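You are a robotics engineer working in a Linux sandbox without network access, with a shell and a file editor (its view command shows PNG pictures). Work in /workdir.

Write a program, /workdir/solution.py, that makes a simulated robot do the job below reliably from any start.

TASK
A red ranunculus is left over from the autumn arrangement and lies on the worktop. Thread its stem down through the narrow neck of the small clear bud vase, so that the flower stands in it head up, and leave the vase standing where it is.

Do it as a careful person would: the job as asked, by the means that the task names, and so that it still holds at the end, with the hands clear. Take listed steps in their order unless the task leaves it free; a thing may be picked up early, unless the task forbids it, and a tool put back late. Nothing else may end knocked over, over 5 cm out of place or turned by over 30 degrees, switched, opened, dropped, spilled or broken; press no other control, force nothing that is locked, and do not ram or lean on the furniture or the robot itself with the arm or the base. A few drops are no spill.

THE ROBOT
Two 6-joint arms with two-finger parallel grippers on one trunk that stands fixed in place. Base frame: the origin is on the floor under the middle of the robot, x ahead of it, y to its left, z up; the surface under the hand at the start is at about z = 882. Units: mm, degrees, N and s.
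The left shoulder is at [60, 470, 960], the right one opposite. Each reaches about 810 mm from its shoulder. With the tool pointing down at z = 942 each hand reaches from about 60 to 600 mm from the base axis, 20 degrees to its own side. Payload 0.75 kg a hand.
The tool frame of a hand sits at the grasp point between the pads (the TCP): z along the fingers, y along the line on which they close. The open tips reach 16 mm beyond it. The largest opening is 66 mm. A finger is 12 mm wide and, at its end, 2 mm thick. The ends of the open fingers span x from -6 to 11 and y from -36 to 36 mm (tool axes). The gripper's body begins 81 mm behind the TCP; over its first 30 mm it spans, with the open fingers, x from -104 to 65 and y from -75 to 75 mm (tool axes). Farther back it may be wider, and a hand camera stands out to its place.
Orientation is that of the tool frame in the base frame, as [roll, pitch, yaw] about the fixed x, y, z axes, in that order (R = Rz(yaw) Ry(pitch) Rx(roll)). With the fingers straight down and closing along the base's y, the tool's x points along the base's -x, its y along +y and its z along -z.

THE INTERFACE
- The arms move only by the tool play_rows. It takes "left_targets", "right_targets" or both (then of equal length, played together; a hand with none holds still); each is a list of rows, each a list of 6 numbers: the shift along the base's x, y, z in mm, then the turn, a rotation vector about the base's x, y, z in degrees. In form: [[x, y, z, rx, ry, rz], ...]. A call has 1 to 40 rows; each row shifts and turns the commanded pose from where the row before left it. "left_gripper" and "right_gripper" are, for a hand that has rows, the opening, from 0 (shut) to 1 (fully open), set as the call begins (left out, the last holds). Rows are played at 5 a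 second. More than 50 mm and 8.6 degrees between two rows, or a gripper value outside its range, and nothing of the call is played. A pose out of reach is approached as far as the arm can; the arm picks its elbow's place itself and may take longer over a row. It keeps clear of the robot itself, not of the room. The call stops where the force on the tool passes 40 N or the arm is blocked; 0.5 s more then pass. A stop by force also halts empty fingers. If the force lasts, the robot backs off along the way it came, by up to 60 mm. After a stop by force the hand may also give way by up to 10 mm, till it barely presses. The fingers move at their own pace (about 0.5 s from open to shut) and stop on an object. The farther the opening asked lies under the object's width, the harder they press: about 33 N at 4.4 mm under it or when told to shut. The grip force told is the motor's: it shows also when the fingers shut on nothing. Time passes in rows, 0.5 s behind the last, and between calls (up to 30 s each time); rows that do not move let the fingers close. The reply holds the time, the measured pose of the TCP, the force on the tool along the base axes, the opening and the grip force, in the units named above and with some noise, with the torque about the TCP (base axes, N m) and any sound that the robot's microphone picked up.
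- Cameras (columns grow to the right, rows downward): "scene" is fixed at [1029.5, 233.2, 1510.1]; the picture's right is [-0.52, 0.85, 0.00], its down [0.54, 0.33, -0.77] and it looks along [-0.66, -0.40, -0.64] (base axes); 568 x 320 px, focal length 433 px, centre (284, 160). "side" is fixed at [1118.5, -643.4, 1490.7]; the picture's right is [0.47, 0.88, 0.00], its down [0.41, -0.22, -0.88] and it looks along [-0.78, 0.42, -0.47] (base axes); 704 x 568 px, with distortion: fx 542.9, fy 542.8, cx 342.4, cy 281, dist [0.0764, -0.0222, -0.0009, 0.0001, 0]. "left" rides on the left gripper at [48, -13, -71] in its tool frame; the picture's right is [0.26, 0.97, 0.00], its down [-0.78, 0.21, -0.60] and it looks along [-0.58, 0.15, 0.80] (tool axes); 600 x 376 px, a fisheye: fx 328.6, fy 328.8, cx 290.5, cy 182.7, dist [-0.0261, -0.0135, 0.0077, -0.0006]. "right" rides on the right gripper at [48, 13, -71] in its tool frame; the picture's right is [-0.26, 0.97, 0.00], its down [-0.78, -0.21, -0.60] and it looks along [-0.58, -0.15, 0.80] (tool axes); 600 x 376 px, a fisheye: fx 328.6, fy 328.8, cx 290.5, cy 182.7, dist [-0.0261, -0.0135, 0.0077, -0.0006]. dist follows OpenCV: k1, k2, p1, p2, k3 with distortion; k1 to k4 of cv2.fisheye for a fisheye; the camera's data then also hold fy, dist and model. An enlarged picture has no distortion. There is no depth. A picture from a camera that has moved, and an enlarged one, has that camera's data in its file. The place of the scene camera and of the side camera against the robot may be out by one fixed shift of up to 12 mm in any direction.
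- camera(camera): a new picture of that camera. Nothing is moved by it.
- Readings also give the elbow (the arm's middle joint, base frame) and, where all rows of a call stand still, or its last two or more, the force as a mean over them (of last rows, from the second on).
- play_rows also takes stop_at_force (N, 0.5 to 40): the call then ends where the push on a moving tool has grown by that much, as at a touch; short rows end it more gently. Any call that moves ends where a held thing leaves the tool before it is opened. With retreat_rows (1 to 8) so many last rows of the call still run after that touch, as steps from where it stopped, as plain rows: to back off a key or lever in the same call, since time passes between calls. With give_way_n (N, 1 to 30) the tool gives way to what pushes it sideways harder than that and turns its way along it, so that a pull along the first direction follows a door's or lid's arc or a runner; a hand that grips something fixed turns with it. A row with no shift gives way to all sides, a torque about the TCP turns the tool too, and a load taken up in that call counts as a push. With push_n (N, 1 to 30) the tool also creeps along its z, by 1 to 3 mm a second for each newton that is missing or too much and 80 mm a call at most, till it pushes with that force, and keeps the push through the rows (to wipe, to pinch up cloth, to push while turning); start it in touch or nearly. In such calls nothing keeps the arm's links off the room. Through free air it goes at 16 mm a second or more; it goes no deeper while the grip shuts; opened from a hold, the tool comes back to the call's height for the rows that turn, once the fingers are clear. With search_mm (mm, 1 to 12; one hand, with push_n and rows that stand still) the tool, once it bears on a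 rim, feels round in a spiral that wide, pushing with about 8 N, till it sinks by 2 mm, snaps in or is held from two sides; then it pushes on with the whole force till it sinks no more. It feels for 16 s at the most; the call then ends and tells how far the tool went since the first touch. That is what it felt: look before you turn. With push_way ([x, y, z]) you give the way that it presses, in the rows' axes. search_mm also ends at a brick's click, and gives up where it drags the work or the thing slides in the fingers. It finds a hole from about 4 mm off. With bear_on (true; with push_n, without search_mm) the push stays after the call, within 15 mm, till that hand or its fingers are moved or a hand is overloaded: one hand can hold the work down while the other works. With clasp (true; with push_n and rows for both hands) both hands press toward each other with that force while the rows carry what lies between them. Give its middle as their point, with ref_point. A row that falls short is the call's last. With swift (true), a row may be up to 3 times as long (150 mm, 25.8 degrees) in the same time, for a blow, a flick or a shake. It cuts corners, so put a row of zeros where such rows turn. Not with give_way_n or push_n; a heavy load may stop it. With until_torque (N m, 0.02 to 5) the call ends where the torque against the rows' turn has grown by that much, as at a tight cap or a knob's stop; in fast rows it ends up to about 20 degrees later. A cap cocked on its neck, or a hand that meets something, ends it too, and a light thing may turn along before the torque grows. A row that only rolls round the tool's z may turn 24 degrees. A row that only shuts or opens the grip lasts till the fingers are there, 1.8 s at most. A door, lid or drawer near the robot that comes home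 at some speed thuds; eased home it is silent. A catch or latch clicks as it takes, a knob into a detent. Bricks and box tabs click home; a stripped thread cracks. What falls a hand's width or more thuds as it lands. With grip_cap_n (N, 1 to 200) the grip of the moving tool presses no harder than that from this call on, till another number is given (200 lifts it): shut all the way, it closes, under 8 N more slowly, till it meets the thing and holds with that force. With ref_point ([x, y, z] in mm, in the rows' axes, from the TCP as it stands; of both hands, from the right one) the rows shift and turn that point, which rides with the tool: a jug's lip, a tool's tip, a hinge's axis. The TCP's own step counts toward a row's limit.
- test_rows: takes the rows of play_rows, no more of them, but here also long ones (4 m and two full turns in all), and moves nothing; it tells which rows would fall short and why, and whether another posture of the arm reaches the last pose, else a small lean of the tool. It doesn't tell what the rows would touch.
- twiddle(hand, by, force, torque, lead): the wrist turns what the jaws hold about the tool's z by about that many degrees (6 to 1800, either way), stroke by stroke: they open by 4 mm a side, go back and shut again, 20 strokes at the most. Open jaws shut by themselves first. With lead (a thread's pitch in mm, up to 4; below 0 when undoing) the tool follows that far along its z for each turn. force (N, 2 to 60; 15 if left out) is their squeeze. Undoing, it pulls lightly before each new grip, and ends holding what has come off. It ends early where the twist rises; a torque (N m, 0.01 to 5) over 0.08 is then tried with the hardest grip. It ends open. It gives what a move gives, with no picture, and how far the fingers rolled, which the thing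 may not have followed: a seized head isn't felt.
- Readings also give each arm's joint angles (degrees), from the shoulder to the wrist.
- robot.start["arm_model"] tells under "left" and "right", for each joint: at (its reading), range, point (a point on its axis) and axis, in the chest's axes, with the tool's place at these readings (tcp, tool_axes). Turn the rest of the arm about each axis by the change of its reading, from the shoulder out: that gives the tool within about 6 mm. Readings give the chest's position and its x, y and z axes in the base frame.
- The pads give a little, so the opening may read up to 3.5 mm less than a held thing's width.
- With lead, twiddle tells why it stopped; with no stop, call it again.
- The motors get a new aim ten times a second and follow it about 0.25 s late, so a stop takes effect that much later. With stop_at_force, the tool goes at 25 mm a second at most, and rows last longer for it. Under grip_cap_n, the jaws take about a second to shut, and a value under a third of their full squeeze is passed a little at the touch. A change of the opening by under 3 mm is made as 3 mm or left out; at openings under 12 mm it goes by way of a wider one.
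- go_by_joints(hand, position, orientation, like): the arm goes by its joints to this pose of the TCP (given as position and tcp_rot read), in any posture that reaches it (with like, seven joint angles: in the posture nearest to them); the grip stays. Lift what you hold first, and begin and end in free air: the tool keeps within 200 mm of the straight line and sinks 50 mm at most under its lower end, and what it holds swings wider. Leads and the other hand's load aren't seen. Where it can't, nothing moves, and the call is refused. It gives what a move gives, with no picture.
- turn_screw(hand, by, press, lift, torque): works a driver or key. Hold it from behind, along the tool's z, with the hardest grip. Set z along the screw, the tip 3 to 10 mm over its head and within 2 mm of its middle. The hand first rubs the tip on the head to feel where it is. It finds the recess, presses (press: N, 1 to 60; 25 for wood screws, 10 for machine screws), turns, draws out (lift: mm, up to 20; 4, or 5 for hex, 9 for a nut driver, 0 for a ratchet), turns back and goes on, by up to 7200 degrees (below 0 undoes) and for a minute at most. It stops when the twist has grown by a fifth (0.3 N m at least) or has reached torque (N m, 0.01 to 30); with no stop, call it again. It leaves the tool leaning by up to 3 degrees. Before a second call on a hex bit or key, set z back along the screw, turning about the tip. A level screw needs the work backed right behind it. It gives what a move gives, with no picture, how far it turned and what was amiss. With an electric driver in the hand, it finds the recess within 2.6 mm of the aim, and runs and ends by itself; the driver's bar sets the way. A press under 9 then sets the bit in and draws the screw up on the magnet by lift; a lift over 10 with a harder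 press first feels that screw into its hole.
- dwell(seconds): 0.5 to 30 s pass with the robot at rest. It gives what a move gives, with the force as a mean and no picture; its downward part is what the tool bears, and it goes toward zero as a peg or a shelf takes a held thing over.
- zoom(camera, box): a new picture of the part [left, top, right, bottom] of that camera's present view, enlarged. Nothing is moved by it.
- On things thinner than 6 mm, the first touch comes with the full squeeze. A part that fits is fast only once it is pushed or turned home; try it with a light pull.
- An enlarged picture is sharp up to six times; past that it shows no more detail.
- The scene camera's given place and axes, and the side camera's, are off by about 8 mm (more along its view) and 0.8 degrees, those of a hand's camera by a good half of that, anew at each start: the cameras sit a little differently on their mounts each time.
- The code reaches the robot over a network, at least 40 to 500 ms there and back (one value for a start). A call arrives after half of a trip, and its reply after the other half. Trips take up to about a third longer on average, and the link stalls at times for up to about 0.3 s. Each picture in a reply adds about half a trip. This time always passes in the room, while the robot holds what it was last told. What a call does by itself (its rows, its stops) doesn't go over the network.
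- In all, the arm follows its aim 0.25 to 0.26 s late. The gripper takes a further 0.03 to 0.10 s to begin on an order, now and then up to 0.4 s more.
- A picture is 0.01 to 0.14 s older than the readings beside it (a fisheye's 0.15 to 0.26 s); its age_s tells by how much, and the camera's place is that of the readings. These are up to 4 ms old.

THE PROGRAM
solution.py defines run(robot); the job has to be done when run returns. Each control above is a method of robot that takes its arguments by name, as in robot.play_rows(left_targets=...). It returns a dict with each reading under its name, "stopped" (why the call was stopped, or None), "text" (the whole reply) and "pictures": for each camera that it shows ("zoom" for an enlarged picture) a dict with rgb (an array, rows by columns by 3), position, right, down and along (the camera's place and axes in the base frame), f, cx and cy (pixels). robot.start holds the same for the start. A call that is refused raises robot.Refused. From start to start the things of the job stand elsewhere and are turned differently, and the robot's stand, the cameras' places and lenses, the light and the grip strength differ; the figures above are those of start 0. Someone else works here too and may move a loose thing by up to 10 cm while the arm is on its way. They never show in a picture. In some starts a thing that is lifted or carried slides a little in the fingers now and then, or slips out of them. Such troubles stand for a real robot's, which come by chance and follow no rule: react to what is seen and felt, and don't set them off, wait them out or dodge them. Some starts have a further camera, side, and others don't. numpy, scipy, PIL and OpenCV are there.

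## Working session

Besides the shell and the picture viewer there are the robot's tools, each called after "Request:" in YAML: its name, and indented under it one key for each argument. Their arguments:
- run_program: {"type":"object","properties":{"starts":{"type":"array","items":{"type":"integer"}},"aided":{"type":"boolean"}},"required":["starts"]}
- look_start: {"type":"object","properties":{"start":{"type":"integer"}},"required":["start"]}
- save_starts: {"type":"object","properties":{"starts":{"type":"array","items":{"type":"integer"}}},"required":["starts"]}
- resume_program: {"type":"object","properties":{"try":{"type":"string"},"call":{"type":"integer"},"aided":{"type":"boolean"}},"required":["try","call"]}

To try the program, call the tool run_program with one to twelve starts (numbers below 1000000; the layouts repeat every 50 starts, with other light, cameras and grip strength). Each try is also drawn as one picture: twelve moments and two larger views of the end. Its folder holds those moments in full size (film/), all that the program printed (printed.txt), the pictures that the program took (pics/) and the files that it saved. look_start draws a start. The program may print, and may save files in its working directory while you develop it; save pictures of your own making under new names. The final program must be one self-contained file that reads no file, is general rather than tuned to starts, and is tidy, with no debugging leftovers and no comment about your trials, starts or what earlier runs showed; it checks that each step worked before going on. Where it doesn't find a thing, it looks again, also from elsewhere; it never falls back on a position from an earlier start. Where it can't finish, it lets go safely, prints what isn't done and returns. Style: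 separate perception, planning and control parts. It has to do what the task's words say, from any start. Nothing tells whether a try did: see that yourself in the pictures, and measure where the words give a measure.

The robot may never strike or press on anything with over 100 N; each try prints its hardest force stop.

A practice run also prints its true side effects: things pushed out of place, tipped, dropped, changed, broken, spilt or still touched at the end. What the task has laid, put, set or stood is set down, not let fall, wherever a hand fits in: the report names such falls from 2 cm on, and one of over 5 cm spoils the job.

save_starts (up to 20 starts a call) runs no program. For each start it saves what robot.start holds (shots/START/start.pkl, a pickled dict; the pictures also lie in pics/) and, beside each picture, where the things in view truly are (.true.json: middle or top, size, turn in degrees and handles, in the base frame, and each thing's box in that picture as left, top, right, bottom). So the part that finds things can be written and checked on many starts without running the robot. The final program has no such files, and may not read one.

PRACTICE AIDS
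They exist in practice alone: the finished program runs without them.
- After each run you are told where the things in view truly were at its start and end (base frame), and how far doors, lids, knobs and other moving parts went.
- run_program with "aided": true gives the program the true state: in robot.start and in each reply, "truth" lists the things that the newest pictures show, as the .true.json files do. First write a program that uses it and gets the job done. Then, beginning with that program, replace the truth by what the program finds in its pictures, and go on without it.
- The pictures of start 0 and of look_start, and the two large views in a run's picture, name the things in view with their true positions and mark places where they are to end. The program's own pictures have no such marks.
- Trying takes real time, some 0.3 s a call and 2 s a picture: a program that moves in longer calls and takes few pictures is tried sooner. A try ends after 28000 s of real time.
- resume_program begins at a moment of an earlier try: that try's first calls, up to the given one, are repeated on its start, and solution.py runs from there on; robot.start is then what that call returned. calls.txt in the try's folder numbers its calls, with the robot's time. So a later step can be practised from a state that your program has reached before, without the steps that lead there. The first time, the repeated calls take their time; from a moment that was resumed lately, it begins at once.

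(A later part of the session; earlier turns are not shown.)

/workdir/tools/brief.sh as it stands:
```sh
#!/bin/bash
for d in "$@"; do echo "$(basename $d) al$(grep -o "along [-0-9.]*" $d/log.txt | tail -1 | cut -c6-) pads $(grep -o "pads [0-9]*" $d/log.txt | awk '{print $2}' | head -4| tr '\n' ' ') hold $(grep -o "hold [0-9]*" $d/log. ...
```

```bash
cd /workdir && cat src/d_ctrl.py
```

```text
# ======================================================================================
# Control
# ======================================================================================

NO_SIDE = False  # DBG
class Trouble(Exception):
    """A step did not work; the job looks again and starts over from what it finds."""


class Machine:
    """The robot, with its latest readings."""

    def __init__(self, robot):
        self.robot = robot
        self.readings = robot.start

    def call(self, control, **arguments):
        try:
            reply = getattr(self.robot, control)(**arguments)
        except self.robot.Refused as refusal:
            raise Trouble(f"{control} was refused: {refusal}") from refusal
        if "left_position" in reply:
            self.readings = reply
        return reply


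class Hand:
    """Moves one arm. Its soft joints lag behind their commands by a band of friction and sag,
    so the command is kept at that edge of the band toward which each joint has to go."""

    def __init__(self, machine, name):
        self.machine, self.name = machine, name
        self.arm = Arm(name, machine.robot.start)
        picture = machine.robot.start["pictures"][name]
        axes = np.stack([picture["right"], picture["down"], picture["along"]], 1)
        self.mount = Pose(self.pose.to_local(np.array(picture["position"])),
                          Rotation.from_matrix(self.pose.R.T @ axes).as_matrix())
        self.command = None
        self.shut = False
        self.band = self.usual_band(self.q)

    def read(self, what):
        return self.machine.readings[f"{self.name}_{what}"]

    @property
    def pose(self):
        return Pose(np.array(self.read("position")),
                    Rotation.from_euler("xyz", self.read("tcp_rot"), degrees=True).as_matrix())

    @property
    def q(self):
        return self.arm.joints(self.read("joint angles"))

    @property
    def width(self):
        return self.read("width")

    @staticmethod
    def usual_band(q):
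        """Reading less command, for joints that rise and for joints that fall."""
        return np.radians([[-0.15, 0.3, 0.0, -0.2, -0.1, -0.15],
                           [0.15, 1.7 + 0.025 * np.degrees(q[1]), 0.7, 0.1, 0.35, 0.15]])

    def take_command(self):
        """Make the commanded pose known by giving one outright, where the arm stands."""
        self.band = self.usual_band(self.q)
        command = self.q - self.band.mean(0)
        pose = self.arm.forward(command)[0]
        try:
            self.machine.call("go_by_joints", hand=self.name, position=pose.p.tolist(),
                              orientation=Rotation.from_matrix(pose.R).as_euler("xyz", degrees=True).tolist(),
                              like=self.read("joint angles"))
        except Trouble:
            command = self.q                # where a stop leaves the command
        self.command = command

    def play(self, rows, opening=None, **options):
        if opening is not None:
            options[f"{self.name}_gripper"] = float(np.clip(opening / OPEN, 0, 1))
        for first in range(0, len(rows), 40):
            chunk = np.round(rows[first:first + 40], 4).tolist()
            reply = self.machine.call("play_rows", **{f"{self.name}_targets": chunk}, **options)
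            short = np.any(chunk) and any(self.name in key and "reach" in key for key in reply)
            if reply["stopped"] or short:
                self.command = None
                raise Trouble(f"the {self.name} arm did not get there: {reply['stopped'] or 'out of reach'}")

    def grip(self, opening, rows=1, **options):
        self.shut = opening == 0
        self.play(np.zeros((rows, 6)), opening, **options)

    def rows_along(self, commands, pace):
        """Rows through joint commands at an even pace (mm a row), easing in and out."""
        poses = self.arm.forward(commands)[0]
        turns = np.degrees(norm(rotvec(poses.R[1:] @ np.swapaxes(poses.R[:-1], 1, 2))))
        swings = np.degrees(np.abs(np.diff(commands[:, :3], axis=0)).max(1))
        lengths = np.max([norm(np.diff(poses.p, axis=0)), 5 * turns, 5 * swings], axis=0) + 1e-6
        travelled = np.r_[0, np.cumsum(lengths)]
        count = int(travelled[-1] / pace) + 2
        speed = np.minimum(np.minimum(np.arange(count), np.arange(count)[::-1]) + 1, 2.0)
        stops = np.r_[0, np.cumsum(speed)] / speed.sum() * travelled[-1]
        poses = self.arm.forward(np.stack([np.interp(stops, travelled, joint) for joint in commands.T], 1))[0]
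        return np.hstack([np.diff(poses.p, axis=0), np.degrees(rotvec(poses.R[1:] @ np.swapaxes(poses.R[:-1], 1, 2)))])

    def follow(self, path, pace):
        """Take the joints along a path that begins near where they are."""
        if self.command is None:
            self.take_command()
        before = self.q
        lag = before - self.command
        band = np.array([np.minimum(self.band[0], lag), np.maximum(self.band[1], lag)])
        commands, heading = [self.command], np.zeros(6)
        for last, q in zip(np.vstack([before, path]), path):
            self.band = band + self.usual_band(q) - self.usual_band(before)
            lag = np.clip(lag - 12 * (q - last), *self.band)
            heading = 0.7 * heading + (q - last)
            commands.append(q - lag)
        self.play(self.rows_along(np.array(commands), pace))
        self.command = commands[-1]
        at_edge = np.array([(lag <= self.band[0]) & (heading > 0), (lag >= self.band[1]) & (heading < 0)])
        moved = np.abs(self.q - before) > np.radians(0.25)
        self.band = np.where(at_edge & moved, self.q - self.command, self.band)

    def move(self, pose, pace=10.0):
        """Go straight to a pose near by, or as near to it as the arm reaches."""
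        here = self.pose
        twist = rotvec(pose.R @ here.R.T)
        t = np.linspace(0, 1, int(max(norm(pose.p - here.p), 200 * norm(twist)) / 5) + 2)[1:, None]
        path = self.arm.inverse(Pose(here.p + t * (pose.p - here.p), turn(t * twist) @ here.R))[0]
        if np.abs(np.diff(np.vstack([self.q, path]), axis=0)).max() > np.radians(25):
            raise Trouble(f"the {self.name} arm cannot go straight there")
        self.follow(np.clip(path, *(self.arm.limits + np.radians([1, -1])).T), pace)

    def settle(self, pose, point=np.zeros(3), within=1.5, tries=3):
        """Go on toward a pose until a point of the tool frame reads where it should."""
        for _ in range(tries):
            if norm(pose.to_world(point) - self.pose.to_world(point)) < within:
                return
            self.move(pose)

    def feel(self, pose, way, spare):
        """Come down on a pose along a way, from so many mm above it, until the hand lies lightly
        on something, and ease off the push. Returns how much higher it reads there than the pose."""
        way, step = way / -way[2], 4.0
        self.move(pose.shifted(-spare * way), 8)
        band, heights = self.band, [self.pose.p[2] - pose.p[2]]
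        while len(heights) < 3 or heights[-3] - heights[-1] > 0.55 * step:
            if heights[-1] < -30:
                raise Trouble(f"the {self.name} hand does not feel the worktop")
            self.move(pose.shifted((step - heights[-1]) * way), 4)
            heights.append(self.pose.p[2] - pose.p[2])
        print(f" feel {np.round(heights, 1)} F{self.read('contact_force')[2]:.0f}", end="")  # DBG
        self.band, eased = band, self.q - np.clip(self.q - self.command, *band)
        self.play(self.rows_along(np.array([self.command, eased]), 6))
        self.command = eased
        return self.pose.p[2] - pose.p[2]

    def way_to(self, room, pose, held=None):
        goal, reach = self.arm.inverse(pose)
        return plan_path(room, self.arm, self.q, goal, max(self.width, 5.0), held) if reach > -6 else None

    def travel(self, room, pose, held=None, pace=28.0):
        """Go to a pose through free air, round the things of the room."""
        path = self.way_to(room, pose, held)
        if path is None:
            raise Trouble(f"no clear way for the {self.name} arm")
        self.band = self.usual_band(self.q)
        self.follow(path, pace)


class Eyes:
    """Takes pictures with the fixed cameras and those on the hands."""

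    def __init__(self, machine, hands):
        self.machine, self.hands = machine, hands
        self.lenses = {name: View(picture) for name, picture in machine.robot.start["pictures"].items()}
        if NO_SIDE: self.lenses.pop("side", None)  # DBG
        middle = np.r_[np.mean(WORKTOP_X), np.mean(WORKTOP_Y), TABLE_Z]
        self.fixed = sorted(set(self.lenses) - set(hands),
                            key=lambda name: norm(self.place(name) - middle) ** 2 / (self.place(name)[2] - TABLE_Z))

    def lens(self, camera):
        """The camera as it stands now, without a new picture."""
        if camera not in self.hands:
            return self.lenses[camera]
        pose, mount = self.hands[camera].pose, self.hands[camera].mount
        return self.lenses[camera].with_pose(Pose(pose.to_world(mount.p), pose.R @ mount.R))

    def place(self, camera):
        return self.lens(camera).pose.p

    def look(self, camera):
        return View(self.machine.call("camera", camera=camera)["pictures"][camera], camera in self.hands)

    def zoom(self, camera, points, margin):
        """An enlarged view of the points and so many mm round them, or None if they lie outside the picture."""
        lens = self.lens(camera)
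        pixels, reach = lens.project(points), margin * lens.scale(points)[:, None]
        low, high = np.maximum((pixels - reach).min(0), 0), np.minimum((pixels + reach).max(0), lens.size)
        if (high - low).min() < 20:
            return None
        reply = self.machine.call("zoom", camera=camera, box=np.r_[low, high].round().astype(int).tolist())
        return View(reply["pictures"]["zoom"], camera in self.hands)

    def scan(self, camera, wanted):
        """Those of the wanted things that a camera shows on the worktop, each with its clearness."""
        corners = grid(WORKTOP_X, WORKTOP_Y, [TABLE_Z, TABLE_Z + CADDY_HEIGHT])
        view = self.look(camera) if camera in self.hands else self.zoom(camera, corners, 0)
        finders = {"flower": self.scan_flower, "vase": self.scan_vase, "caddy": self.scan_caddy}
        seen = {name: finders[name](camera, view) for name in wanted}
        return {name: thing for name, thing in seen.items() if thing is not None}

    def scan_flower(self, camera, view):
        for head in heads_on_worktop(view)[:2]:
            stem, clearness = flower_by_head(view, head)
            if clearness < 0.5:
                stem, clearness = flower_by_head(self.zoom(camera, head[None], 190) or view, head)
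            print(f" {camera} F{clearness:.2f}", end="")  # DBG
            if clearness > 0.35:
                return stem, clearness
        return None

    def scan_vase(self, camera, view):
        for foot, score in vase_candidates(view):
            first = score  # DBG
            if 0.22 < score < 0.55:
                close = self.zoom(camera, foot + np.outer([0, VASE_HEIGHT], UP), 70) or view
                aligned, score, rim = align_on_vase(close, foot, 24)
                foot = close.on_level(aligned.project(foot), TABLE_Z)
                print(f" V?{first:.2f}>{score:.2f}/{rim:.2f}", end="")  # DBG
                score *= rim > 0.4
            if score > 0.45:
                print(f" V{score:.2f}{foot.round()[:2].astype(int)}", end="")  # DBG
                return Pose(foot, np.eye(3)), score
        return None

    def scan_caddy(self, camera, view):
        caddy, score = find_caddy(view)
        print(f" C{score:.2f}{caddy.p.round()[:2].astype(int)}")  # DBG
        return (caddy, score) if score > 0.2 else None
```

```bash
cd /workdir && cat src/e_job.py
```

```text
class Rig:
    """Both hands and all cameras, with the chart of what they have seen."""

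    def __init__(self, robot):
        machine = Machine(robot)
        self.hands = {name: Hand(machine, name) for name in ("right", "left")}
        self.eyes = Eyes(machine, self.hands)
        self.chart = Chart()

    def other(self, hand):
        return self.hands["left" if hand.name == "right" else "right"]

    def room_for(self, hand):
        other = self.other(hand)
        return self.chart.room.plus(other.arm.balls(other.q))

    def holds(self, hand):
        """Whether the hand has the stem, which is too thin to tell by the opening."""
        if not hand.shut:
            return False
        green = between_pads(self.eyes.look(hand.name), hand.pose)
        print(f" pads {green} width {hand.width}", end="")  # DBG
        return green >= 4

    def go_to_any(self, hand, poses):
        """Travel to the first of the poses to which there is a clear way."""
        room = self.room_for(hand)
        for pose in poses:
            if hand.way_to(room, pose) is not None:
                hand.travel(room, pose)
                return True
        return False

    def park(self, *hands):
        away = [hand for hand in hands if norm(hand.pose.p - parking_pose(hand.arm).p) > 20]
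        for hand in [hand for hand in away if not self.go_to_any(hand, [parking_pose(hand.arm)])]:
            hand.travel(self.room_for(hand), parking_pose(hand.arm))

    def survey(self, wanted):
        """Look for things with the fixed cameras; returns the names of those seen."""
        fresh = set()
        for camera in self.eyes.fixed:
            if camera not in self.chart.shifts or not fresh.issuperset(wanted):
                self.chart.enter(camera, self.eyes.scan(camera, wanted), fresh)
        return fresh

    def search(self, wanted):
        """Survey, and look from above with the hands' cameras for what the fixed ones do not show."""
        fresh = self.survey(wanted)
        for hand in self.hands.values():
            if fresh.issuperset(wanted):
                break
            hand.grip(OPEN)
            for pose in plan_lookouts(self.room_for(hand), hand.arm, hand.mount):
                if not fresh.issuperset(wanted) and self.go_to_any(hand, [pose]):
                    self.chart.enter(None, self.eyes.scan(hand.name, wanted), fresh)
            self.park(hand)
        self.chart.searched = self.chart.searched or "caddy" in wanted
        return fresh


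class Gauge:
    """Measures an upright stem against the vase, with the fixed cameras and the free hand's."""

    def __init__(self, rig, holder, postures=()):
        self.rig, self.holder, self.postures = rig, holder, list(postures)
        self.watcher = rig.other(holder)
        self.fixes = {}                     # per camera that has found the vase: its place from there, its turn
        self.views = []                     # the latest views that show the vase

    def locate(self, camera, points, slack):
        """An enlarged view of the vase and the points, aligned on the vase, or None if that does not show.
        With it: the vase's place and turn from there if its rim is clear, and how far it has strayed (mm)."""
        chart, fix = self.rig.chart, self.fixes.get(camera)
        mouth = chart.vase + VASE_HEIGHT * UP
        if fix:
            offset = self.rig.eyes.place(camera) + (VASE_HEIGHT * UP - fix.p) @ fix.R - mouth
        else:
            offset = -chart.shifts.get(camera, np.zeros(3))
        within = 26 if fix or camera in chart.shifts else 66
        view = self.rig.eyes.zoom(camera, np.vstack([chart.vase, mouth, points]) + offset, max(within, slack) + 22)
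        if view is None:
            return None, None, np.inf
        guess = view.with_pose(Pose(chart.vase + fix.p, fix.R @ view.pose.R)) if fix else view.aimed(mouth + offset, mouth)
        aligned, whole, rim = align_on_vase(guess, chart.vase, within, shift_only=bool(fix))
        print(f"  {camera} {whole:.2f} {rim:.2f}", end="")  # DBG
        if not (whole > 0.4 and fix or whole > 0.33 and rim > 0.3):
            return None, None, np.inf
        return (aligned, Pose(aligned.pose.p - chart.vase, aligned.pose.R @ view.pose.R.T) if rim > 0.5 else None,
                norm(aligned.project(mouth) - guess.project(mouth)) / guess.scale(mouth))

    def trace(self, camera, expected, top, slack):
        view, fix, _ = self.locate(camera, expected.at([top, top + 25]), slack)
        if view is None:
            return None
        if fix:
            self.fixes[camera] = fix
        self.views.append(view)
        trace = trace_stem(view, expected, top, slack)
        print(f" {trace and len(trace.pixels)}", end="")  # DBG
        return trace

    def vase_at_rest(self):
        """Whether the vase shows just where it was last found."""
        strays = [self.locate(camera, self.rig.chart.vase, 0)[2] for camera in self.fixes]
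        print(f" strays {np.round(strays, 1)}")  # DBG
        return max([stray for stray in strays if stray < np.inf], default=np.inf) < 4

    def traces(self, expected, top, slack):
        """The stem in the fixed cameras, and in the free hand's if that is out to watch."""
        self.views = []
        watching = norm(self.watcher.pose.p - parking_pose(self.watcher.arm).p) > 20
        cameras = self.rig.eyes.fixed + [self.watcher.name] * int(watching)
        return [trace for trace in (self.trace(camera, expected, top, slack) for camera in cameras) if trace]

    def fit(self, traces, expected, top):
        stem, _ = fit_stem(traces, expected)
        stem, miss = fit_stem([trace_stem(trace.view, stem, top, 9) or trace for trace in traces], stem)
        print(f" miss {miss:.1f} spread {self.spread(traces):.2f}", end="")  # DBG
        return stem if miss < 2.5 else None

    def spread(self, traces):
        return spread([trace.view.pose.p for trace in traces], self.rig.chart.vase)

    def move_watcher(self, eyes_known, eyes_tried):
        vantages = plan_vantages(self.rig.chart.room, self.watcher.arm, self.watcher.mount, self.holder.arm,
                                 [self.holder.q] + self.postures, eyes_known, eyes_tried)
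        self.watcher.grip(OPEN)
        self.fixes.pop(self.watcher.name, None)
        return self.rig.go_to_any(self.watcher, vantages[:5])

    def glance(self, expected, top):
        """The stem as far as the cameras tell from where they stand, or None."""
        traces = self.traces(expected, top, 15)
        if self.spread(traces) < 0.14:
            traces = sorted(traces, key=lambda trace: len(trace.pixels))[-1:]
        return self.fit(traces, expected, top) if traces else None

    def measure(self, expected, top, slack=36):
        """The stem from its cut end up to the length top, as seen from two sides, or None if it does not show."""
        traces = self.traces(expected, top, slack)
        tried = [view.pose.p for view in self.views if view.on_hand]
        for moves in range(4):
            if self.spread(traces) > (0.14 if tried else 0.3):
                stem = self.fit(traces, expected, top)
                if stem:
                    return stem
                traces = traces[-1:]
            if moves == 3 or not self.move_watcher([trace.view.pose.p for trace in traces], tried):
                return None
            tried.append(self.rig.eyes.place(self.watcher.name))
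            trace = self.trace(self.watcher.name, expected, top, slack)
            traces += [trace] if trace else []


# ======================================================================================
# The job
# ======================================================================================

THINGS = ("flower", "vase", "caddy")


class BadHold(Trouble):
    """The flower has to be put back and taken anew."""


class Picking:
    """Takes the flower from the worktop with one hand, and lays it down again."""

    def __init__(self, rig, grasp, move):
        self.rig, self.chart, self.grasp, self.move = rig, rig.chart, grasp, move
        self.hand = rig.hands[grasp.arm.name]
        self.sag = 0.0                      # how much higher the hand reads than it is

    @property
    def flower(self):
        return self.chart.things["flower"]

    def look_down(self, within):
        """The flower as the hand's own camera sees it."""
        view = self.rig.eyes.look(self.hand.name)
        stem, clearness = flower_near(view.with_pose(view.pose.shifted(-self.sag * UP)), self.flower, within)
        print(f"  under {clearness:.2f} {(stem.p - self.flower.p).round(1)[:2]} {stem.lying.round(1)[2:]}", end="")  # DBG
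        if clearness < 0.35:
            raise Trouble("the flower is not where it was")
        return stem

    def approach(self):
        """Bring the open fingers close over the flower, and the chart in line with what their camera sees."""
        room = self.rig.room_for(self.hand)
        self.hand.grip(OPEN)
        self.hand.travel(room, plan_hover(room, self.grasp, self.flower))
        before = dict(self.chart.things)
        fresh = self.rig.survey(THINGS)
        if any(norm(self.chart.things[name].p - before[name].p) > 24 for name in ("flower", "vase")):
            raise Trouble("something has been moved")
        for within in (78, 36, 24, 24):
            stem = self.look_down(within)
            error = stem.p - self.flower.p
            if "flower" in fresh or norm(error) < 35:
                self.chart.shift(error)
            self.chart.things["flower"] = stem
            room, planned = self.rig.room_for(self.hand), self.grasp
            self.grasp = planned.adapted(room, stem, self.move)
            print(f" {self.grasp.lean}/{self.grasp.roll} m{self.grasp.margin(room, stem):.0f}", end="")  # DBG
            if self.grasp.margin(room, stem) < -3:
                raise Trouble("the flower is harder to reach than it seemed")
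            if within < 78 and norm(error) < 12 and self.grasp == planned:
                return
            self.hand.move(self.grasp.pose(stem, 55), 14)

    def take(self):
        """Grip the stem and lift it. Returns the flower in the tool frame."""
        hand = self.hand
        self.approach()
        hand.grip(PICK_OPENING, 2)
        for spare in (16, 8, 8):
            pose = self.grasp.pose(self.flower).shifted(self.sag * UP)
            self.sag += hand.feel(pose, pose.R[:, 2], spare)
            self.chart.things["flower"] = self.look_down(18)
            along, across, _ = hand.pose.to_local(self.flower.at(HOLD_AT) + self.sag * UP)
            print(f" along {along:.1f} across {across:.1f} sag {self.sag:.1f}")  # DBG
            if abs(along) < 4.5 and abs(across) < 5:
                break
        if abs(along) > 9 or abs(across) > 9:
            raise Trouble("the fingers do not come down round the bare stem")
        held = self.flower.shifted(self.sag * UP - across * hand.pose.R[:, 1]).seen_from(hand.pose)
        hand.grip(0, 6, grip_cap_n=20)
        if hand.width > 9:
            hand.grip(PICK_OPENING, 3)
            raise Trouble("the fingers have caught more than the bare stem")
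        hand.move(hand.pose.shifted(30 * UP - 15 * hand.pose.R[:, 2]), 10)
        return held

    def lay_down(self, held, move):
        """Set the held flower down so much away from where it lay."""
        place = self.flower.moved(move)
        pose = laying_pose(held, self.grasp.pose(place).R, place).shifted(self.sag * UP)
        self.hand.travel(self.rig.room_for(self.hand), pose.shifted(35 * UP), held, 16)
        self.hand.feel(pose, -UP, 12)
        self.hand.grip(PICK_OPENING, 3)
        self.hand.move(self.hand.pose.shifted(way_back(self.hand.pose)))


class Threading:
    """Feeds the held flower down the neck of the vase and lets it go."""

    def __init__(self, rig, hand, held):
        self.rig, self.chart, self.hand, self.held = rig, rig.chart, hand, held
        self.taken_at = holding_place(held)
        self.azimuths = self.margins = self.gauge = None
        self.inside = False

    @property
    def stem(self):
        return self.held.carried_by(self.hand.pose)

    @property
    def depth(self):
        return TABLE_Z + VASE_HEIGHT - self.stem.nodes[0, 2]

    @property
    def off(self):
        return off_middle(self.stem, self.chart.vase)

    @property
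    def bare(self):
        """How much of the stem is sure to lie under the fingers."""
        return min(holding_place(self.held), self.taken_at)

    @property
    def full_depth(self):
        """The depth with the fingers just over the rim. Where they hold was seen more exactly than their height reads."""
        place = holding_place(self.held)
        return np.clip(self.taken_at, place - 12, place + 12) - RIM_GAP

    def plan(self, now=None):
        self.azimuths, self.margins = plan_threading(self.chart.room, self.hand.arm, self.held, now)
        print(f"  threading {self.margins.round()} {np.degrees(self.azimuths).round()}")  # DBG
        if self.margins[:-1].min() < -6:
            raise BadHold("the vase cannot be reached with this hold")

    def pose_at(self, depth):
        return threading_poses(self.held, self.chart.vase, depth, np.interp(depth, THREAD_DEPTHS, self.azimuths))

    def go(self, depth, pace):
        self.hand.move(self.pose_at(depth), pace)
        self.hand.settle(self.pose_at(depth), self.held.at(max(depth - 20, 0)))

    def take_in(self, stem):
        """Shift the chart so that the measured stem passes between the pads."""
        pose = self.hand.pose
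        if self.inside:                     # the glass bends the sight of the cut end
            stem = stem.slid(stem.place_at_height(self.stem.nodes[0, 2]))
        pads = pose.to_world(self.held.at(holding_place(self.held)) * [0, 0, 1])
        shift = (pads - stem.at(stem.place_at_height(pads[2]))) * [1, 1, 0]
        self.chart.shift(shift)
        self.held = stem.shifted(shift).seen_from(pose)
        print(f" | shift {shift.round()[:2]} depth {self.depth:.0f} off {self.off:.1f} hold {holding_place(self.held):.0f}")  # DBG

    def sight(self, slack=36):
        stem = self.gauge.measure(self.stem, self.bare - 12, slack)
        if stem is None:
            raise Trouble("the cameras do not show stem and vase well enough")
        return stem

    def present(self):
        """Stand the flower over the vase, wherever that is by the time it gets there."""
        for arrived in range(3):
            if not self.rig.holds(self.hand):
                raise Trouble("the flower is not in the fingers")
            before = self.chart.vase
            self.rig.survey(("vase", "caddy"))
            if arrived and norm(self.chart.vase - before) < 15:
                break
            self.plan()
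            self.hand.travel(self.rig.room_for(self.hand), self.pose_at(THREAD_DEPTHS[0]), self.held, 20)
        self.gauge = Gauge(self.rig, self.hand, [self.hand.arm.inverse(self.pose_at(THREAD_DEPTHS[-2]))[0]])

    def aim(self):
        """Bring the cut end close over the middle of the mouth."""
        for count in range(8):
            self.take_in(self.sight(36 if count else 66))
            if self.bare < LEAST_HOLD:
                raise BadHold("the stem has slid too far in the fingers")
            self.plan(self.hand.q)
            swing = norm(rotvec(self.pose_at(self.depth).R @ self.hand.pose.R.T))
            if self.off < (3.0 if count < 5 else 4.5) and self.depth > -16 and swing < np.radians(8):
                return
            if self.depth > -12 and self.off > 5:
                self.hand.move(self.hand.pose.shifted((self.depth + 18) * UP), 8)
            if swing > np.radians(25):
                self.rig.park(self.gauge.watcher)
                self.hand.travel(self.rig.room_for(self.hand), self.pose_at(THREAD_DEPTHS[0]), self.held, 20)
                self.gauge = Gauge(self.rig, self.hand, [self.hand.arm.inverse(self.pose_at(THREAD_DEPTHS[-2]))[0]])
            else:
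                self.go(-9 if self.off < 25 else -20, 8)
        raise Trouble("the stem does not come to rest over the mouth")

    def feed(self):
        """Lower the stem until the fingers are just over the rim, correcting its course on the way."""
        self.go(THREAD_DEPTHS[1], 5)
        stem = self.sight()
        self.inside = off_middle(stem, self.chart.vase) < 8 and stem.nodes[0, 2] < TABLE_Z + VASE_HEIGHT - 4
        self.take_in(stem)
        if not self.inside:
            raise Trouble("the stem does not show inside the neck")
        for depth in THREAD_DEPTHS[2:-1]:
            self.go(min(depth, self.full_depth), 5)
            stem = self.gauge.glance(self.stem, self.bare - 12)
            if stem and off_middle(stem, self.chart.vase) < 8:
                self.take_in(stem)
        if self.margins[-1] > 4:
            self.go(self.full_depth, 5)

    def withdraw(self):
        """Take the stem back up the way it came, if it is down by the vase."""
        if self.gauge is not None:
            aside = (self.hand.pose.p - self.pose_at(self.depth).p) * [1, 1, 0]
            for depth in THREAD_DEPTHS[THREAD_DEPTHS < self.depth - 5][::-1]:
                self.hand.move(self.pose_at(depth).shifted(aside), 6)
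        self.gauge, self.inside = None, False

    def release(self):
        """Let the flower sink between the opening fingers, and draw them away without taking it along."""
        hand = self.hand
        opening, ways_out = plan_release(self.chart.room, hand.arm, hand.pose)
        hand.grip(opening, 5, grip_cap_n=200)
        self.chart.filled = True
        start = hand.pose
        for count, pose in enumerate(ways_out):
            if count:
                hand.move(start, 6)
            hand.move(pose, 6)
            print(f" open {opening} out {(hand.pose.p - start.p).round()}", end="")  # DBG
            if self.gauge.vase_at_rest():
                break
        hand.move(hand.pose.shifted(way_back(hand.pose)), 8)


class Job:
    """Tries until the flower stands in the vase, each time from what it finds."""

    ATTEMPTS = 14
    REPEATS = 5                             # of one and the same trouble

    def __init__(self, robot):
        self.rig = Rig(robot)
        self.chart = self.rig.chart
        self.hands = list(self.rig.hands.values())
        self.picking = None
        self.threading = None               # while a hand has the flower
        self.last_holder = None             # once the stem may have been left in the neck

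    def stands(self, gauge):
        """Whether the flower stands head up with its stem through the neck."""
        stem = gauge.measure(standing_stem(self.chart.vase), LEAVES_FROM - 2)
        if stem is None:
            return False
        print(f" | final end {(stem.nodes[0] - self.chart.vase).round(1)} off {off_middle(stem, self.chart.vase):.1f} head {[int(shows_head(view, stem)) for view in gauge.views]}")  # DBG
        return (off_middle(stem, self.chart.vase) < 10 and stem.nodes[0, 2] < TABLE_Z + 70
                and any(shows_head(view, stem) for view in gauge.views))

    def fetch(self):
        """Find the flower and pick it up, or only move it to where it can be taken better."""
        missing = {"flower", "vase"} - self.rig.search(THINGS)
        if missing:
            raise Trouble(f"found no {' and no '.join(sorted(missing))} on the worktop")
        self.chart.filled = False
        grasp, move = plan_pick(self.chart.room, [hand.arm for hand in self.hands], self.chart.things["flower"])
        if grasp is None:
            raise Trouble("neither hand can take the flower where it lies")
        print(f"plan {grasp.arm.name} {grasp.lean} {grasp.roll} {move}")  # DBG
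        self.picking = Picking(self.rig, grasp, move)
        self.threading = Threading(self.rig, self.picking.hand, self.picking.take())
        if move is not None:
            if not self.rig.holds(self.picking.hand):
                raise Trouble("the flower is not in the fingers")
            self.lay_down(move)

    def lay_down(self, move):
        self.picking.lay_down(self.threading.held, move)
        self.threading = None

    def thread(self):
        """Stand the held flower in the vase; returns whether it shows there."""
        threading = self.threading
        threading.present()
        threading.aim()
        self.last_holder = threading.hand
        threading.feed()
        self.threading = None
        threading.release()
        self.rig.park(threading.hand)
        threading.gauge.postures = []
        return self.stands(threading.gauge)

    def attempt(self):
        if self.threading is None:
            self.rig.park(*self.hands)
            if self.last_holder and "vase" in self.rig.search(["vase"]):
                if self.stands(Gauge(self.rig, self.last_holder)):
                    return True
                self.rig.park(*self.hands)
            self.fetch()
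        return self.threading is not None and self.thread()

    def recover(self, put_back):
        """Get the hands clear after trouble; a flower that is still held stays so, unless it is to be put back."""
        threading = self.threading
        if threading and self.rig.holds(threading.hand):
            if threading.inside and threading.depth > THREAD_DEPTHS[2] + 10:
                self.threading = None
                threading.release()
                return
            threading.withdraw()
            self.rig.park(self.rig.other(threading.hand))
            if put_back:
                self.lay_down(plan_put_back(self.rig.room_for(threading.hand), self.picking.grasp, self.picking.flower))
            return
        self.threading = None
        for hand in self.hands:
            if hand.shut or hand.pose.p[2] < TABLE_Z + VASE_HEIGHT + 60:
                level = hand.pose.R[2, 2] > -0.7
                hand.grip(OPEN if level else max(hand.width, PICK_OPENING), 3)
                hand.move(hand.pose.shifted(way_back(hand.pose)), 8)

    def wind_up(self, unsettled):
        """End with the flower let go and both hands clear."""
        for _ in range(3):
            try:
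                if unsettled:
                    self.recover(put_back=True)
                self.rig.park(*self.hands)
                return
            except Trouble as trouble:
                print(f"Could not get the hands clear: {trouble}.")
                unsettled = True

    def run(self):
        trouble, stands, told = None, False, []
        for count in range(self.ATTEMPTS):
            try:
                if trouble:
                    self.recover(put_back=isinstance(trouble, BadHold) or count % 3 == 0)
                trouble = None
                stands = self.attempt()
            except Trouble as new:
                trouble = new
                told.append(str(trouble))
                print(f"Starting over: {trouble}.")
            if stands or trouble and told.count(str(trouble)) >= self.REPEATS:
                break
        self.wind_up(unsettled=trouble is not None)
        print("The flower stands in the vase." if stands else "Not done: the flower does not show standing in the vase.")


def run(robot):
    Job(robot).run()


_run = run  # DBG
def run(robot):  # DBG
    import sys, contextlib  # DBG
    with open("log.txt", "w") as f, contextlib.redirect_stdout(f):  # DBG
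        _run(robot)  # DBG
    print([l.strip()[l.find("Starting") if "Starting" in l else -60:][:110] for l in open("log.txt") if any(k in l for k in ("Starting", "Not done", "stands", "plan", "Could"))])  # DBG
```

Request:
run_program:
  starts: [3,53,133,150,1001,2002,3004,4005,5006,6013]

```text
start 3: the program ran to its end; ended at 227 s after 126 calls; force stops 0; side effects: none; picture: runs/031_start3/film.png
truly, at the start (base frame, mm): ranunculus middle [510.0, -81.0, 893.0], turned 115.0 degrees; bud vase top [626.0, 68.0, 892.0], turned 168.0 degrees; food waste caddy handle middle [436.0, 250.0, 1033.0], turned to -94.0 degrees (shut -94.0, open 94.0); food waste caddy lid middle [531.0, 250.0, 1075.0], turned to -0.0 degrees (shut 0.0, open 108.0); food waste caddy middle [530.0, 250.0, 974.0], turned 90.0 degrees; bud vase middle [626.0, 68.0, 955.0], turned 168.0 degrees
truly, at the end (base frame, mm): ranunculus middle [619.0, 65.0, 998.0], turned -70.0 degrees; bud vase top [626.0, 68.0, 892.0], turned 168.0 degrees; food waste caddy handle middle [436.0, 250.0, 1033.0], turned to -94.0 degrees (shut -94.0, open 94.0); food waste caddy lid middle [531.0, 250.0, 1075.0], turned to -0.0 degrees (shut 0.0, open 108.0); food waste caddy middle [530.0, 250.0, 974.0], turned 90.0 degrees
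truly, parts that move: food waste caddy handle turns from -94 (shut) to 94 (open) degrees: -94 at the start, -94 to -94 on the way, -94 at the end; food waste caddy lid turns from 0 (shut) to 108 (open) degrees: -0 at the start, -0 to -0 on the way, -0 at the end; leaf mist bottle trigger turns from 0 (shut) to 20 (open) degrees: -0 at the start, -0 to -0 on the way, -0 at the end
['Starting over: neither hand can take the flower where it lies.', 'plan right 0 -15 [-25.         100.          -0.52359878]', 'plan left 18 0 None', 'The flower stands in the vase.']

start 53: the program ran to its end; ended at 187 s after 104 calls; force stops 0; side effects: none; picture: runs/031_start53/film.png
truly, at the start (base frame, mm): ranunculus middle [510.0, -81.0, 893.0], turned 115.0 degrees; bud vase top [626.0, 68.0, 892.0], turned 168.0 degrees; food waste caddy handle middle [436.0, 250.0, 1033.0], turned to -94.0 degrees (shut -94.0, open 94.0); food waste caddy lid middle [531.0, 250.0, 1075.0], turned to -0.0 degrees (shut 0.0, open 108.0); food waste caddy middle [530.0, 250.0, 974.0], turned 90.0 degrees; bud vase middle [626.0, 68.0, 955.0], turned 168.0 degrees
truly, at the end (base frame, mm): ranunculus middle [619.0, 65.0, 998.0], turned -64.0 degrees; bud vase top [626.0, 68.0, 892.0], turned 168.0 degrees; food waste caddy handle middle [436.0, 250.0, 1033.0], turned to -94.0 degrees (shut -94.0, open 94.0); food waste caddy lid middle [531.0, 250.0, 1075.0], turned to -0.0 degrees (shut 0.0, open 108.0); food waste caddy middle [530.0, 250.0, 974.0], turned 90.0 degrees
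truly, parts that move: food waste caddy handle turns from -94 (shut) to 94 (open) degrees: -94 at the start, -94 to -94 on the way, -94 at the end; food waste caddy lid turns from 0 (shut) to 108 (open) degrees: -0 at the start, -0 to -0 on the way, -0 at the end; leaf mist bottle trigger turns from 0 (shut) to 20 (open) degrees: -0 at the start, -0 to -0 on the way, -0 at the end
['plan right 0 -15 [-25.         100.          -0.52359878]', 'plan left 18 0 None', 'The flower stands in the vase.']

start 133: the program ran to its end; ended at 148 s after 100 calls; force stops 0; side effects: none; picture: runs/031_start133/film.png
truly, at the start (base frame, mm): ranunculus middle [510.0, -81.0, 893.0], turned 115.0 degrees; bud vase top [593.0, 67.0, 892.0], turned -66.0 degrees; food waste caddy handle middle [436.0, 250.0, 1033.0], turned to -94.0 degrees (shut -94.0, open 94.0); food waste caddy lid middle [531.0, 250.0, 1075.0], turned to -0.0 degrees (shut 0.0, open 108.0); food waste caddy middle [530.0, 250.0, 974.0], turned 90.0 degrees; bud vase middle [593.0, 67.0, 955.0], turned -66.0 degrees
truly, at the end (base frame, mm): ranunculus middle [600.0, 64.0, 998.0], turned 63.0 degrees; bud vase top [593.0, 67.0, 892.0], turned -66.0 degrees; food waste caddy handle middle [436.0, 250.0, 1033.0], turned to -94.0 degrees (shut -94.0, open 94.0); food waste caddy lid middle [531.0, 250.0, 1075.0], turned to -0.0 degrees (shut 0.0, open 108.0); food waste caddy middle [530.0, 250.0, 974.0], turned 90.0 degrees
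truly, parts that move: food waste caddy handle turns from -94 (shut) to 94 (open) degrees: -94 at the start, -94 to -94 on the way, -94 at the end; food waste caddy lid turns from 0 (shut) to 108 (open) degrees: -0 at the start, -0 to -0 on the way, -0 at the end; leaf mist bottle trigger turns from 0 (shut) to 20 (open) degrees: -0 at the start, -0 to -0 on the way, -0 at the end
['plan right 0 -15 None', 'The flower stands in the vase.']

start 150: the program ran to its end; ended at 206 s after 110 calls; force stops 0; side effects: none; picture: runs/031_start150/film.png
truly, at the start (base frame, mm): ranunculus middle [510.0, -31.0, 893.0], turned 115.0 degrees; bud vase top [601.0, 129.0, 892.0], turned -36.0 degrees; food waste caddy handle middle [436.0, 300.0, 1033.0], turned to -94.0 degrees (shut -94.0, open 94.0); food waste caddy lid middle [531.0, 300.0, 1075.0], turned to -0.0 degrees (shut 0.0, open 108.0); food waste caddy middle [530.0, 300.0, 974.0], turned 90.0 degrees; bud vase middle [601.0, 129.0, 955.0], turned -36.0 degrees
truly, at the end (base frame, mm): ranunculus middle [595.0, 126.0, 998.0], turned -56.0 degrees; bud vase top [601.0, 129.0, 892.0], turned -36.0 degrees; food waste caddy handle middle [436.0, 300.0, 1033.0], turned to -94.0 degrees (shut -94.0, open 94.0); food waste caddy lid middle [531.0, 300.0, 1075.0], turned to -0.0 degrees (shut 0.0, open 108.0); food waste caddy middle [530.0, 300.0, 974.0], turned 90.0 degrees
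truly, parts that move: food waste caddy handle turns from -94 (shut) to 94 (open) degrees: -94 at the start, -94 to -94 on the way, -94 at the end; food waste caddy lid turns from 0 (shut) to 108 (open) degrees: -0 at the start, -0 to -0 on the way, -0 at the end; leaf mist bottle trigger turns from 0 (shut) to 20 (open) degrees: -0 at the start, -0 to -0 on the way, -0 at the end
['plan right 0 -15 [-25.  25.   0.]', 'plan left 30 0 None', 'The flower stands in the vase.']

start 1001: the program ran to its end; ended at 104 s after 70 calls; force stops 0; side effects: none; picture: runs/031_start1001/film.png
truly, at the start (base frame, mm): ranunculus middle [460.0, -31.0, 893.0], turned 115.0 degrees; bud vase top [468.0, 131.0, 892.0], turned 12.0 degrees; food waste caddy handle middle [386.0, 300.0, 1033.0], turned to -94.0 degrees (shut -94.0, open 94.0); food waste caddy lid middle [481.0, 300.0, 1075.0], turned to -0.0 degrees (shut 0.0, open 108.0); food waste caddy middle [480.0, 300.0, 974.0], turned 90.0 degrees; bud vase middle [468.0, 131.0, 955.0], turned 12.0 degrees
truly, at the end (base frame, mm): ranunculus middle [475.0, 131.0, 998.0], turned 90.0 degrees; bud vase top [468.0, 131.0, 892.0], turned 12.0 degrees; food waste caddy handle middle [386.0, 300.0, 1033.0], turned to -94.0 degrees (shut -94.0, open 94.0); food waste caddy lid middle [481.0, 300.0, 1075.0], turned to -0.0 degrees (shut 0.0, open 108.0); food waste caddy middle [480.0, 300.0, 974.0], turned 90.0 degrees
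truly, parts that move: food waste caddy handle turns from -94 (shut) to 94 (open) degrees: -94 at the start, -94 to -94 on the way, -94 at the end; food waste caddy lid turns from 0 (shut) to 108 (open) degrees: -0 at the start, -0 to -0 on the way, -0 at the end; leaf mist bottle trigger turns from 0 (shut) to 20 (open) degrees: -0 at the start, -0 to -0 on the way, -0 at the end
['plan right 0 -15 None', 'The flower stands in the vase.']

start 2002: the program ran to its end; ended at 118 s after 77 calls; force stops 0; side effects: none; picture: runs/031_start2002/film.png
truly, at the start (base frame, mm): ranunculus middle [460.0, 19.0, 893.0], turned 115.0 degrees; bud vase top [359.0, 161.0, 892.0], turned -154.0 degrees; food waste caddy handle middle [386.0, 350.0, 1033.0], turned to -94.0 degrees (shut -94.0, open 94.0); food waste caddy lid middle [481.0, 350.0, 1075.0], turned to -0.0 degrees (shut 0.0, open 108.0); food waste caddy middle [480.0, 350.0, 974.0], turned 90.0 degrees; bud vase middle [359.0, 161.0, 955.0], turned -154.0 degrees; hob rear zone key middle [802.0, -480.0, 883.0], slid to -0.0 (shut 0.0, open 2.0); hob front zone key middle [802.0, -438.0, 883.0], slid to -0.0 (shut 0.0, open 2.0); hob large zone key middle [802.0, -522.0, 883.0], slid to -0.0 (shut 0.0, open 2.0); woody acacia branch middle [764.0, -675.0, 890.0], turned -5.0 degrees; hob minus key middle [802.0, -382.0, 883.0], slid to -0.0 (shut 0.0, open 2.0)
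truly, at the end (base frame, mm): ranunculus middle [366.0, 156.0, 999.0], turned 52.0 degrees; bud vase top [359.0, 161.0, 892.0], turned -154.0 degrees; food waste caddy handle middle [386.0, 350.0, 1033.0], turned to -94.0 degrees (shut -94.0, open 94.0); food waste caddy lid middle [481.0, 350.0, 1075.0], turned to -0.0 degrees (shut 0.0, open 108.0); food waste caddy middle [480.0, 350.0, 974.0], turned 90.0 degrees; bud vase middle [359.0, 161.0, 955.0], turned -154.0 degrees
truly, parts that move: food waste caddy handle turns from -94 (shut) to 94 (open) degrees: -94 at the start, -94 to -94 on the way, -94 at the end; food waste caddy lid turns from 0 (shut) to 108 (open) degrees: -0 at the start, -0 to -0 on the way, -0 at the end; hob rear zone key slides from 0 (shut) to 2 (open) mm: -0 at the start, -0 to -0 on the way, -0 at the end; hob front zone key slides from 0 (shut) to 2 (open) mm: -0 at the start, -0 to -0 on the way, -0 at the end; hob large zone key slides from 0 (shut) to 2 (open) mm: -0 at the start, -0 to -0 on the way, -0 at the end; hob minus key slides from 0 (shut) to 2 (open) mm: -0 at the start, -0 to -0 on the way, -0 at the end
['plan left 18 0 None', 'The flower stands in the vase.']

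start 3004: the program ran to its end; ended at 139 s after 88 calls; force stops 0; side effects: none; picture: runs/031_start3004/film.png
truly, at the start (base frame, mm): ranunculus middle [460.0, -81.0, 893.0], turned 115.0 degrees; bud vase top [511.0, 82.0, 892.0], turned -18.0 degrees; food waste caddy handle middle [386.0, 250.0, 1033.0], turned to -94.0 degrees (shut -94.0, open 94.0); food waste caddy lid middle [481.0, 250.0, 1075.0], turned to -0.0 degrees (shut 0.0, open 108.0); food waste caddy middle [480.0, 250.0, 974.0], turned 90.0 degrees; bud vase middle [511.0, 82.0, 955.0], turned -18.0 degrees
truly, at the end (base frame, mm): ranunculus middle [512.0, 75.0, 998.0], turned 8.0 degrees; bud vase top [511.0, 82.0, 892.0], turned -18.0 degrees; food waste caddy handle middle [386.0, 250.0, 1033.0], turned to -94.0 degrees (shut -94.0, open 94.0); food waste caddy lid middle [481.0, 250.0, 1075.0], turned to -0.0 degrees (shut 0.0, open 108.0); food waste caddy middle [480.0, 250.0, 974.0], turned 90.0 degrees
truly, parts that move: food waste caddy handle turns from -94 (shut) to 94 (open) degrees: -94 at the start, -94 to -94 on the way, -94 at the end; food waste caddy lid turns from 0 (shut) to 108 (open) degrees: -0 at the start, -0 to -0 on the way, -0 at the end; leaf mist bottle trigger turns from 0 (shut) to 20 (open) degrees: -0 at the start, -0 to -0 on the way, -0 at the end
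['plan right 0 0 None', 'The flower stands in the vase.']

start 4005: the program ran to its end; ended at 115 s after 75 calls; force stops 0; side effects: none; picture: runs/031_start4005/film.png
truly, at the start (base frame, mm): ranunculus middle [460.0, -31.0, 893.0], turned 115.0 degrees; bud vase top [438.0, 122.0, 892.0], turned -59.0 degrees; food waste caddy handle middle [386.0, 300.0, 1033.0], turned to -94.0 degrees (shut -94.0, open 94.0); food waste caddy lid middle [481.0, 300.0, 1075.0], turned to -0.0 degrees (shut 0.0, open 108.0); food waste caddy middle [480.0, 300.0, 974.0], turned 90.0 degrees; bud vase middle [438.0, 122.0, 955.0], turned -59.0 degrees
truly, at the end (base frame, mm): ranunculus middle [444.0, 116.0, 998.0], turned 33.0 degrees; bud vase top [438.0, 122.0, 892.0], turned -59.0 degrees; food waste caddy handle middle [386.0, 300.0, 1033.0], turned to -94.0 degrees (shut -94.0, open 94.0); food waste caddy lid middle [481.0, 300.0, 1075.0], turned to -0.0 degrees (shut 0.0, open 108.0); food waste caddy middle [480.0, 300.0, 974.0], turned 90.0 degrees
truly, parts that move: food waste caddy handle turns from -94 (shut) to 94 (open) degrees: -94 at the start, -94 to -94 on the way, -94 at the end; food waste caddy lid turns from 0 (shut) to 108 (open) degrees: -0 at the start, -0 to -0 on the way, -0 at the end
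['plan right 0 -15 None', 'The flower stands in the vase.']

start 5006: the program ran to its end; ended at 103 s after 72 calls; force stops 0; side effects: none; picture: runs/031_start5006/film.png
truly, at the start (base frame, mm): ranunculus middle [460.0, 19.0, 893.0], turned 115.0 degrees; bud vase top [353.0, 168.0, 892.0], turned 95.0 degrees; food waste caddy handle middle [386.0, 350.0, 1033.0], turned to -94.0 degrees (shut -94.0, open 94.0); food waste caddy lid middle [481.0, 350.0, 1075.0], turned to -0.0 degrees (shut 0.0, open 108.0); bud vase middle [353.0, 168.0, 955.0], turned 95.0 degrees; food waste caddy middle [480.0, 350.0, 974.0], turned 90.0 degrees
truly, at the end (base frame, mm): ranunculus middle [351.0, 160.0, 998.0], turned -22.0 degrees; food waste caddy handle middle [386.0, 350.0, 1033.0], turned to -94.0 degrees (shut -94.0, open 94.0); food waste caddy lid middle [481.0, 350.0, 1075.0], turned to -0.0 degrees (shut 0.0, open 108.0); food waste caddy middle [480.0, 350.0, 974.0], turned 90.0 degrees; bud vase middle [353.0, 168.0, 955.0], turned 95.0 degrees
truly, parts that move: food waste caddy handle turns from -94 (shut) to 94 (open) degrees: -94 at the start, -94 to -94 on the way, -94 at the end; food waste caddy lid turns from 0 (shut) to 108 (open) degrees: -0 at the start, -0 to -0 on the way, -0 at the end
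['plan left 18 0 None', 'The flower stands in the vase.']

start 6013: the program ran to its end; ended at 112 s after 74 calls; force stops 0; side effects: none; picture: runs/031_start6013/film.png
truly, at the start (base frame, mm): ranunculus middle [460.0, -81.0, 893.0], turned 115.0 degrees; bud vase top [496.0, 56.0, 892.0], turned -10.0 degrees; food waste caddy handle middle [386.0, 250.0, 1033.0], turned to -94.0 degrees (shut -94.0, open 94.0); food waste caddy lid middle [481.0, 250.0, 1075.0], turned to -0.0 degrees (shut 0.0, open 108.0); food waste caddy middle [480.0, 250.0, 974.0], turned 90.0 degrees; bud vase middle [496.0, 56.0, 955.0], turned -10.0 degrees
truly, at the end (base frame, mm): ranunculus middle [494.0, 49.0, 998.0], turned -8.0 degrees; bud vase top [496.0, 56.0, 892.0], turned -10.0 degrees; food waste caddy handle middle [386.0, 250.0, 1033.0], turned to -94.0 degrees (shut -94.0, open 94.0); food waste caddy lid middle [481.0, 250.0, 1075.0], turned to -0.0 degrees (shut 0.0, open 108.0); food waste caddy middle [480.0, 250.0, 974.0], turned 90.0 degrees
truly, parts that move: food waste caddy handle turns from -94 (shut) to 94 (open) degrees: -94 at the start, -94 to -94 on the way, -94 at the end; food waste caddy lid turns from 0 (shut) to 108 (open) degrees: -0 at the start, -0 to -0 on the way, -0 at the end; leaf mist bottle trigger turns from 0 (shut) to 20 (open) degrees: -0 at the start, -0 to -0 on the way, -0 at the end
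['plan right 0 -15 None', 'The flower stands in the vase.']
```

```bash
cd /workdir && tools/brief.sh runs/031_*; cat runs/031_start3/log.txt | cut -c1-220; cat runs/031_start3/printed.txt | tail -8 | cut -c1-300
```

```text
031_start1001 al -2.7 pads 27 27  hold 103 101 101 101 101  off 11.4 1.1 1.9 1.8 3.4  strays [1.2 0.3]  final end [ 17.9 -10.3 22.6] off 4.0 head [1, 1]
031_start133 al -0.9 pads 24 22  hold 96 98 103 105 105 105 105  off 18.9 4.8 4.8 2.4 2.7 0.8 1.5  strays [inf inf 1.5]  final end [ 13. -18.9 23.5] off 5.0 head [1, 1, 1]
031_start150 al 2.7 pads 27 27 27  hold 84 82 82 82 82  off 10.6 1.3 1.0 1.6 1.0  strays [0.8 0.1 0.6]  final end [-20.5 1.4 20.8] off 4.1 head [1, 1, 1]
031_start2002 al 1.2 pads 24 18  hold 102 100 100 100 100  off 7.1 1.1 1.6 1.2 2.3  strays [0.4 0.4 0.8]  final end [ 18.2 -16.7 23.3] off 4.6 head [1, 1, 1]
031_start3 al -0.8 pads 27 26 14  hold 101 107 107 107 107  off 13.4 1.6 2.0 1.8 1.8  strays [0.6 2.1 1.2]  final end [-19.6 -1.5 22.5] off 2.9 head [1, 1, 1]
031_start3004 al -2.6 pads 27 27  hold 93 90 90 90 90  off 17.4 0.2 0.8 2.9 3.4  strays [inf 0.5 2.1]  final end [ -9.6 -18.8 22.9] off 4.6 head [1, 1, 1]
031_start4005 al -2.5 pads 27 27  hold 100 94 94 94 94 94  off 6.9 0.4 1.0 0.4 1.3 1.9  strays [0.4 1.5 0.2]  final end [ 10.9 -18.1 23.1] off 4.4 head [1, 1, 1]
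031_start5006 al 0.9 pads 27 25  hold 106 99 99 99 99 99  off 3.9 0.8 1.7 0.7 0.5 2.1  strays [2.1 1.9]  final end [-16.6 -21.7 14.1] off 7.2 head [1, 1]
031_start53 al -0.5 pads 27 5 4  hold 104 107 107 107 107 108  off 7.1 3.1 1.0 1.0 1.1 0.9  strays [0.5 1.8]  final end [-22.5 2.5 21.3] off 4.9 head [1, 1]
031_start6013 al -0.7 pads 21 18  hold 106 113 107 107 108 108  off 10.7 6.6 1.5 1.1 0.9 1.2  strays [0.1 0.6]  final end [-11.8 -20.6 20.7] off 3.0 head [1, 1, 1]
 scene F0.71 V0.62[628  55] C0.26[509  16]
 side F0.61 V0.72[643  67] C0.64[544 247]
Starting over: neither hand can take the flower where it lies.
 scene F0.71 V0.61[629  55] C0.26[509  16]
 side F0.60 V0.72[643  67] C0.64[544 247]
plan right 0 -15 [-25.         100.          -0.52359878]
 scene F0.73 V0.61[628  55] C0.26[509  16]
 V?0.36>0.28/0.30 V?0.33>0.26/0.29 V?0.30>0.24/0.23 C0.64[544 247]
  under 0.59 [3.6 1. ] [ 2.4 14.1] 0/-15 m71  under 0.69 [-3.   6.6] [ 2.5 10.8] 0/-15 m71 feel [11.3  5.8  2.9  0.9 -3.1 -5.6 -6.  -6.1] F4  under 0.83 [-1.5  9.1] [ 2.4 10.8] along 7.1 across 1.2 sag -5.9
 feel [5.8 4.7 0.1 0.1 0. ] F16  under 0.88 [0.1 1. ] [ 2.4 12.3] along 0.2 across -2.0 sag -6.0
 pads 27 width 2.8 feel [12.6  6.5  2.4  1.9  0.9] F7 scene F0.91 V0.61[628  55] C0.32[523  12]
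 side F0.82 V0.71[643  67] C0.64[544 247]
plan left 18 0 None
 scene F0.30 V0.60[629  55] C0.23[522  14]
 side F0.84 V0.71[643  67] C0.20[ 640 -188]
  under 0.74 [ 1.5 20.1] [ 2.  11.1] 18/0 m33  under 0.72 [-1.  -2.6] [ 2.  12.3] 18/0 m31 feel [ 9.9  8.   0.3 -0.6 -0.6] F5  under 0.62 [-0.3 -1.7] [ 2.  14.5] along -0.8 across -0.8 sag -0.5
 pads 26 width 2.8 V0.61[628  55] C0.25[518  16]
 V0.71[642  67] C0.41[545 250]
  threading [20. 16. 20. 12. 10.] [-12.  -2.   0.   5.   7.]
 pads 14 width 2.8 V?0.34>0.26/0.20 V?0.30>0.22/-0.10 V?0.28>0.26/0.16 C0.15[418  23]
 V0.71[642  67] C0.21[ 538 -187]
  scene 0.22 0.11  side 0.88 0.93 81  right 0.64 0.65 72 miss 0.3 spread 0.19 | shift [ -9. -10.] depth -19 off 13.4 hold 101
  threading [22. 25. 25. 15. 15.] [-2.  2.  5.  7. 10.]
  scene 0.58 0.85 86  side 0.80 0.79 85  right 0.71 0.72 87 miss 0.4 spread 0.97 | shift [-0. -1.] depth -3 off 1.6 hold 107
  threading [24. 27. 27. 16. 16.] [-2.  2.  5.  7. 10.]
  scene 0.56 0.87 83  side 0.80 0.77 78  right 0.70 0.68 81 miss 0.3 spread 0.97 | shift [-2. -1.] depth 16 off 2.0 hold 107
  scene 0.62 0.86 77  side 0.80 0.79 79  right 0.73 0.69 83 miss 0.4 spread 0.97 | shift [-0. -0.] depth 41 off 1.8 hold 107
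  scene 0.55 0.79 77  side 0.77 0.76 80  right 0.74 0.69 82 miss 1.0 spread 0.97 | shift [-0. -3.] depth 57 off 1.8 hold 107
 open 66.0 out [-21.  -5.  -2.]  side 0.70 0.78  right 0.72 0.50  scene 0.54 0.69 strays [0.6 2.1 1.2]
  scene 0.68 0.71 142  side 0.87 0.78 125  right 0.73 0.49 114 miss 0.2 spread 0.97 | final end [-19.6  -1.5  22.5] off 2.9 head [1, 1, 1]
The flower stands in the vase.
['Starting over: neither hand can take the flower where it lies.', 'plan right 0 -15 [-25.         100.          -0.52359878]', 'plan left 18 0 None', 'The flower stands in the vase.']
```

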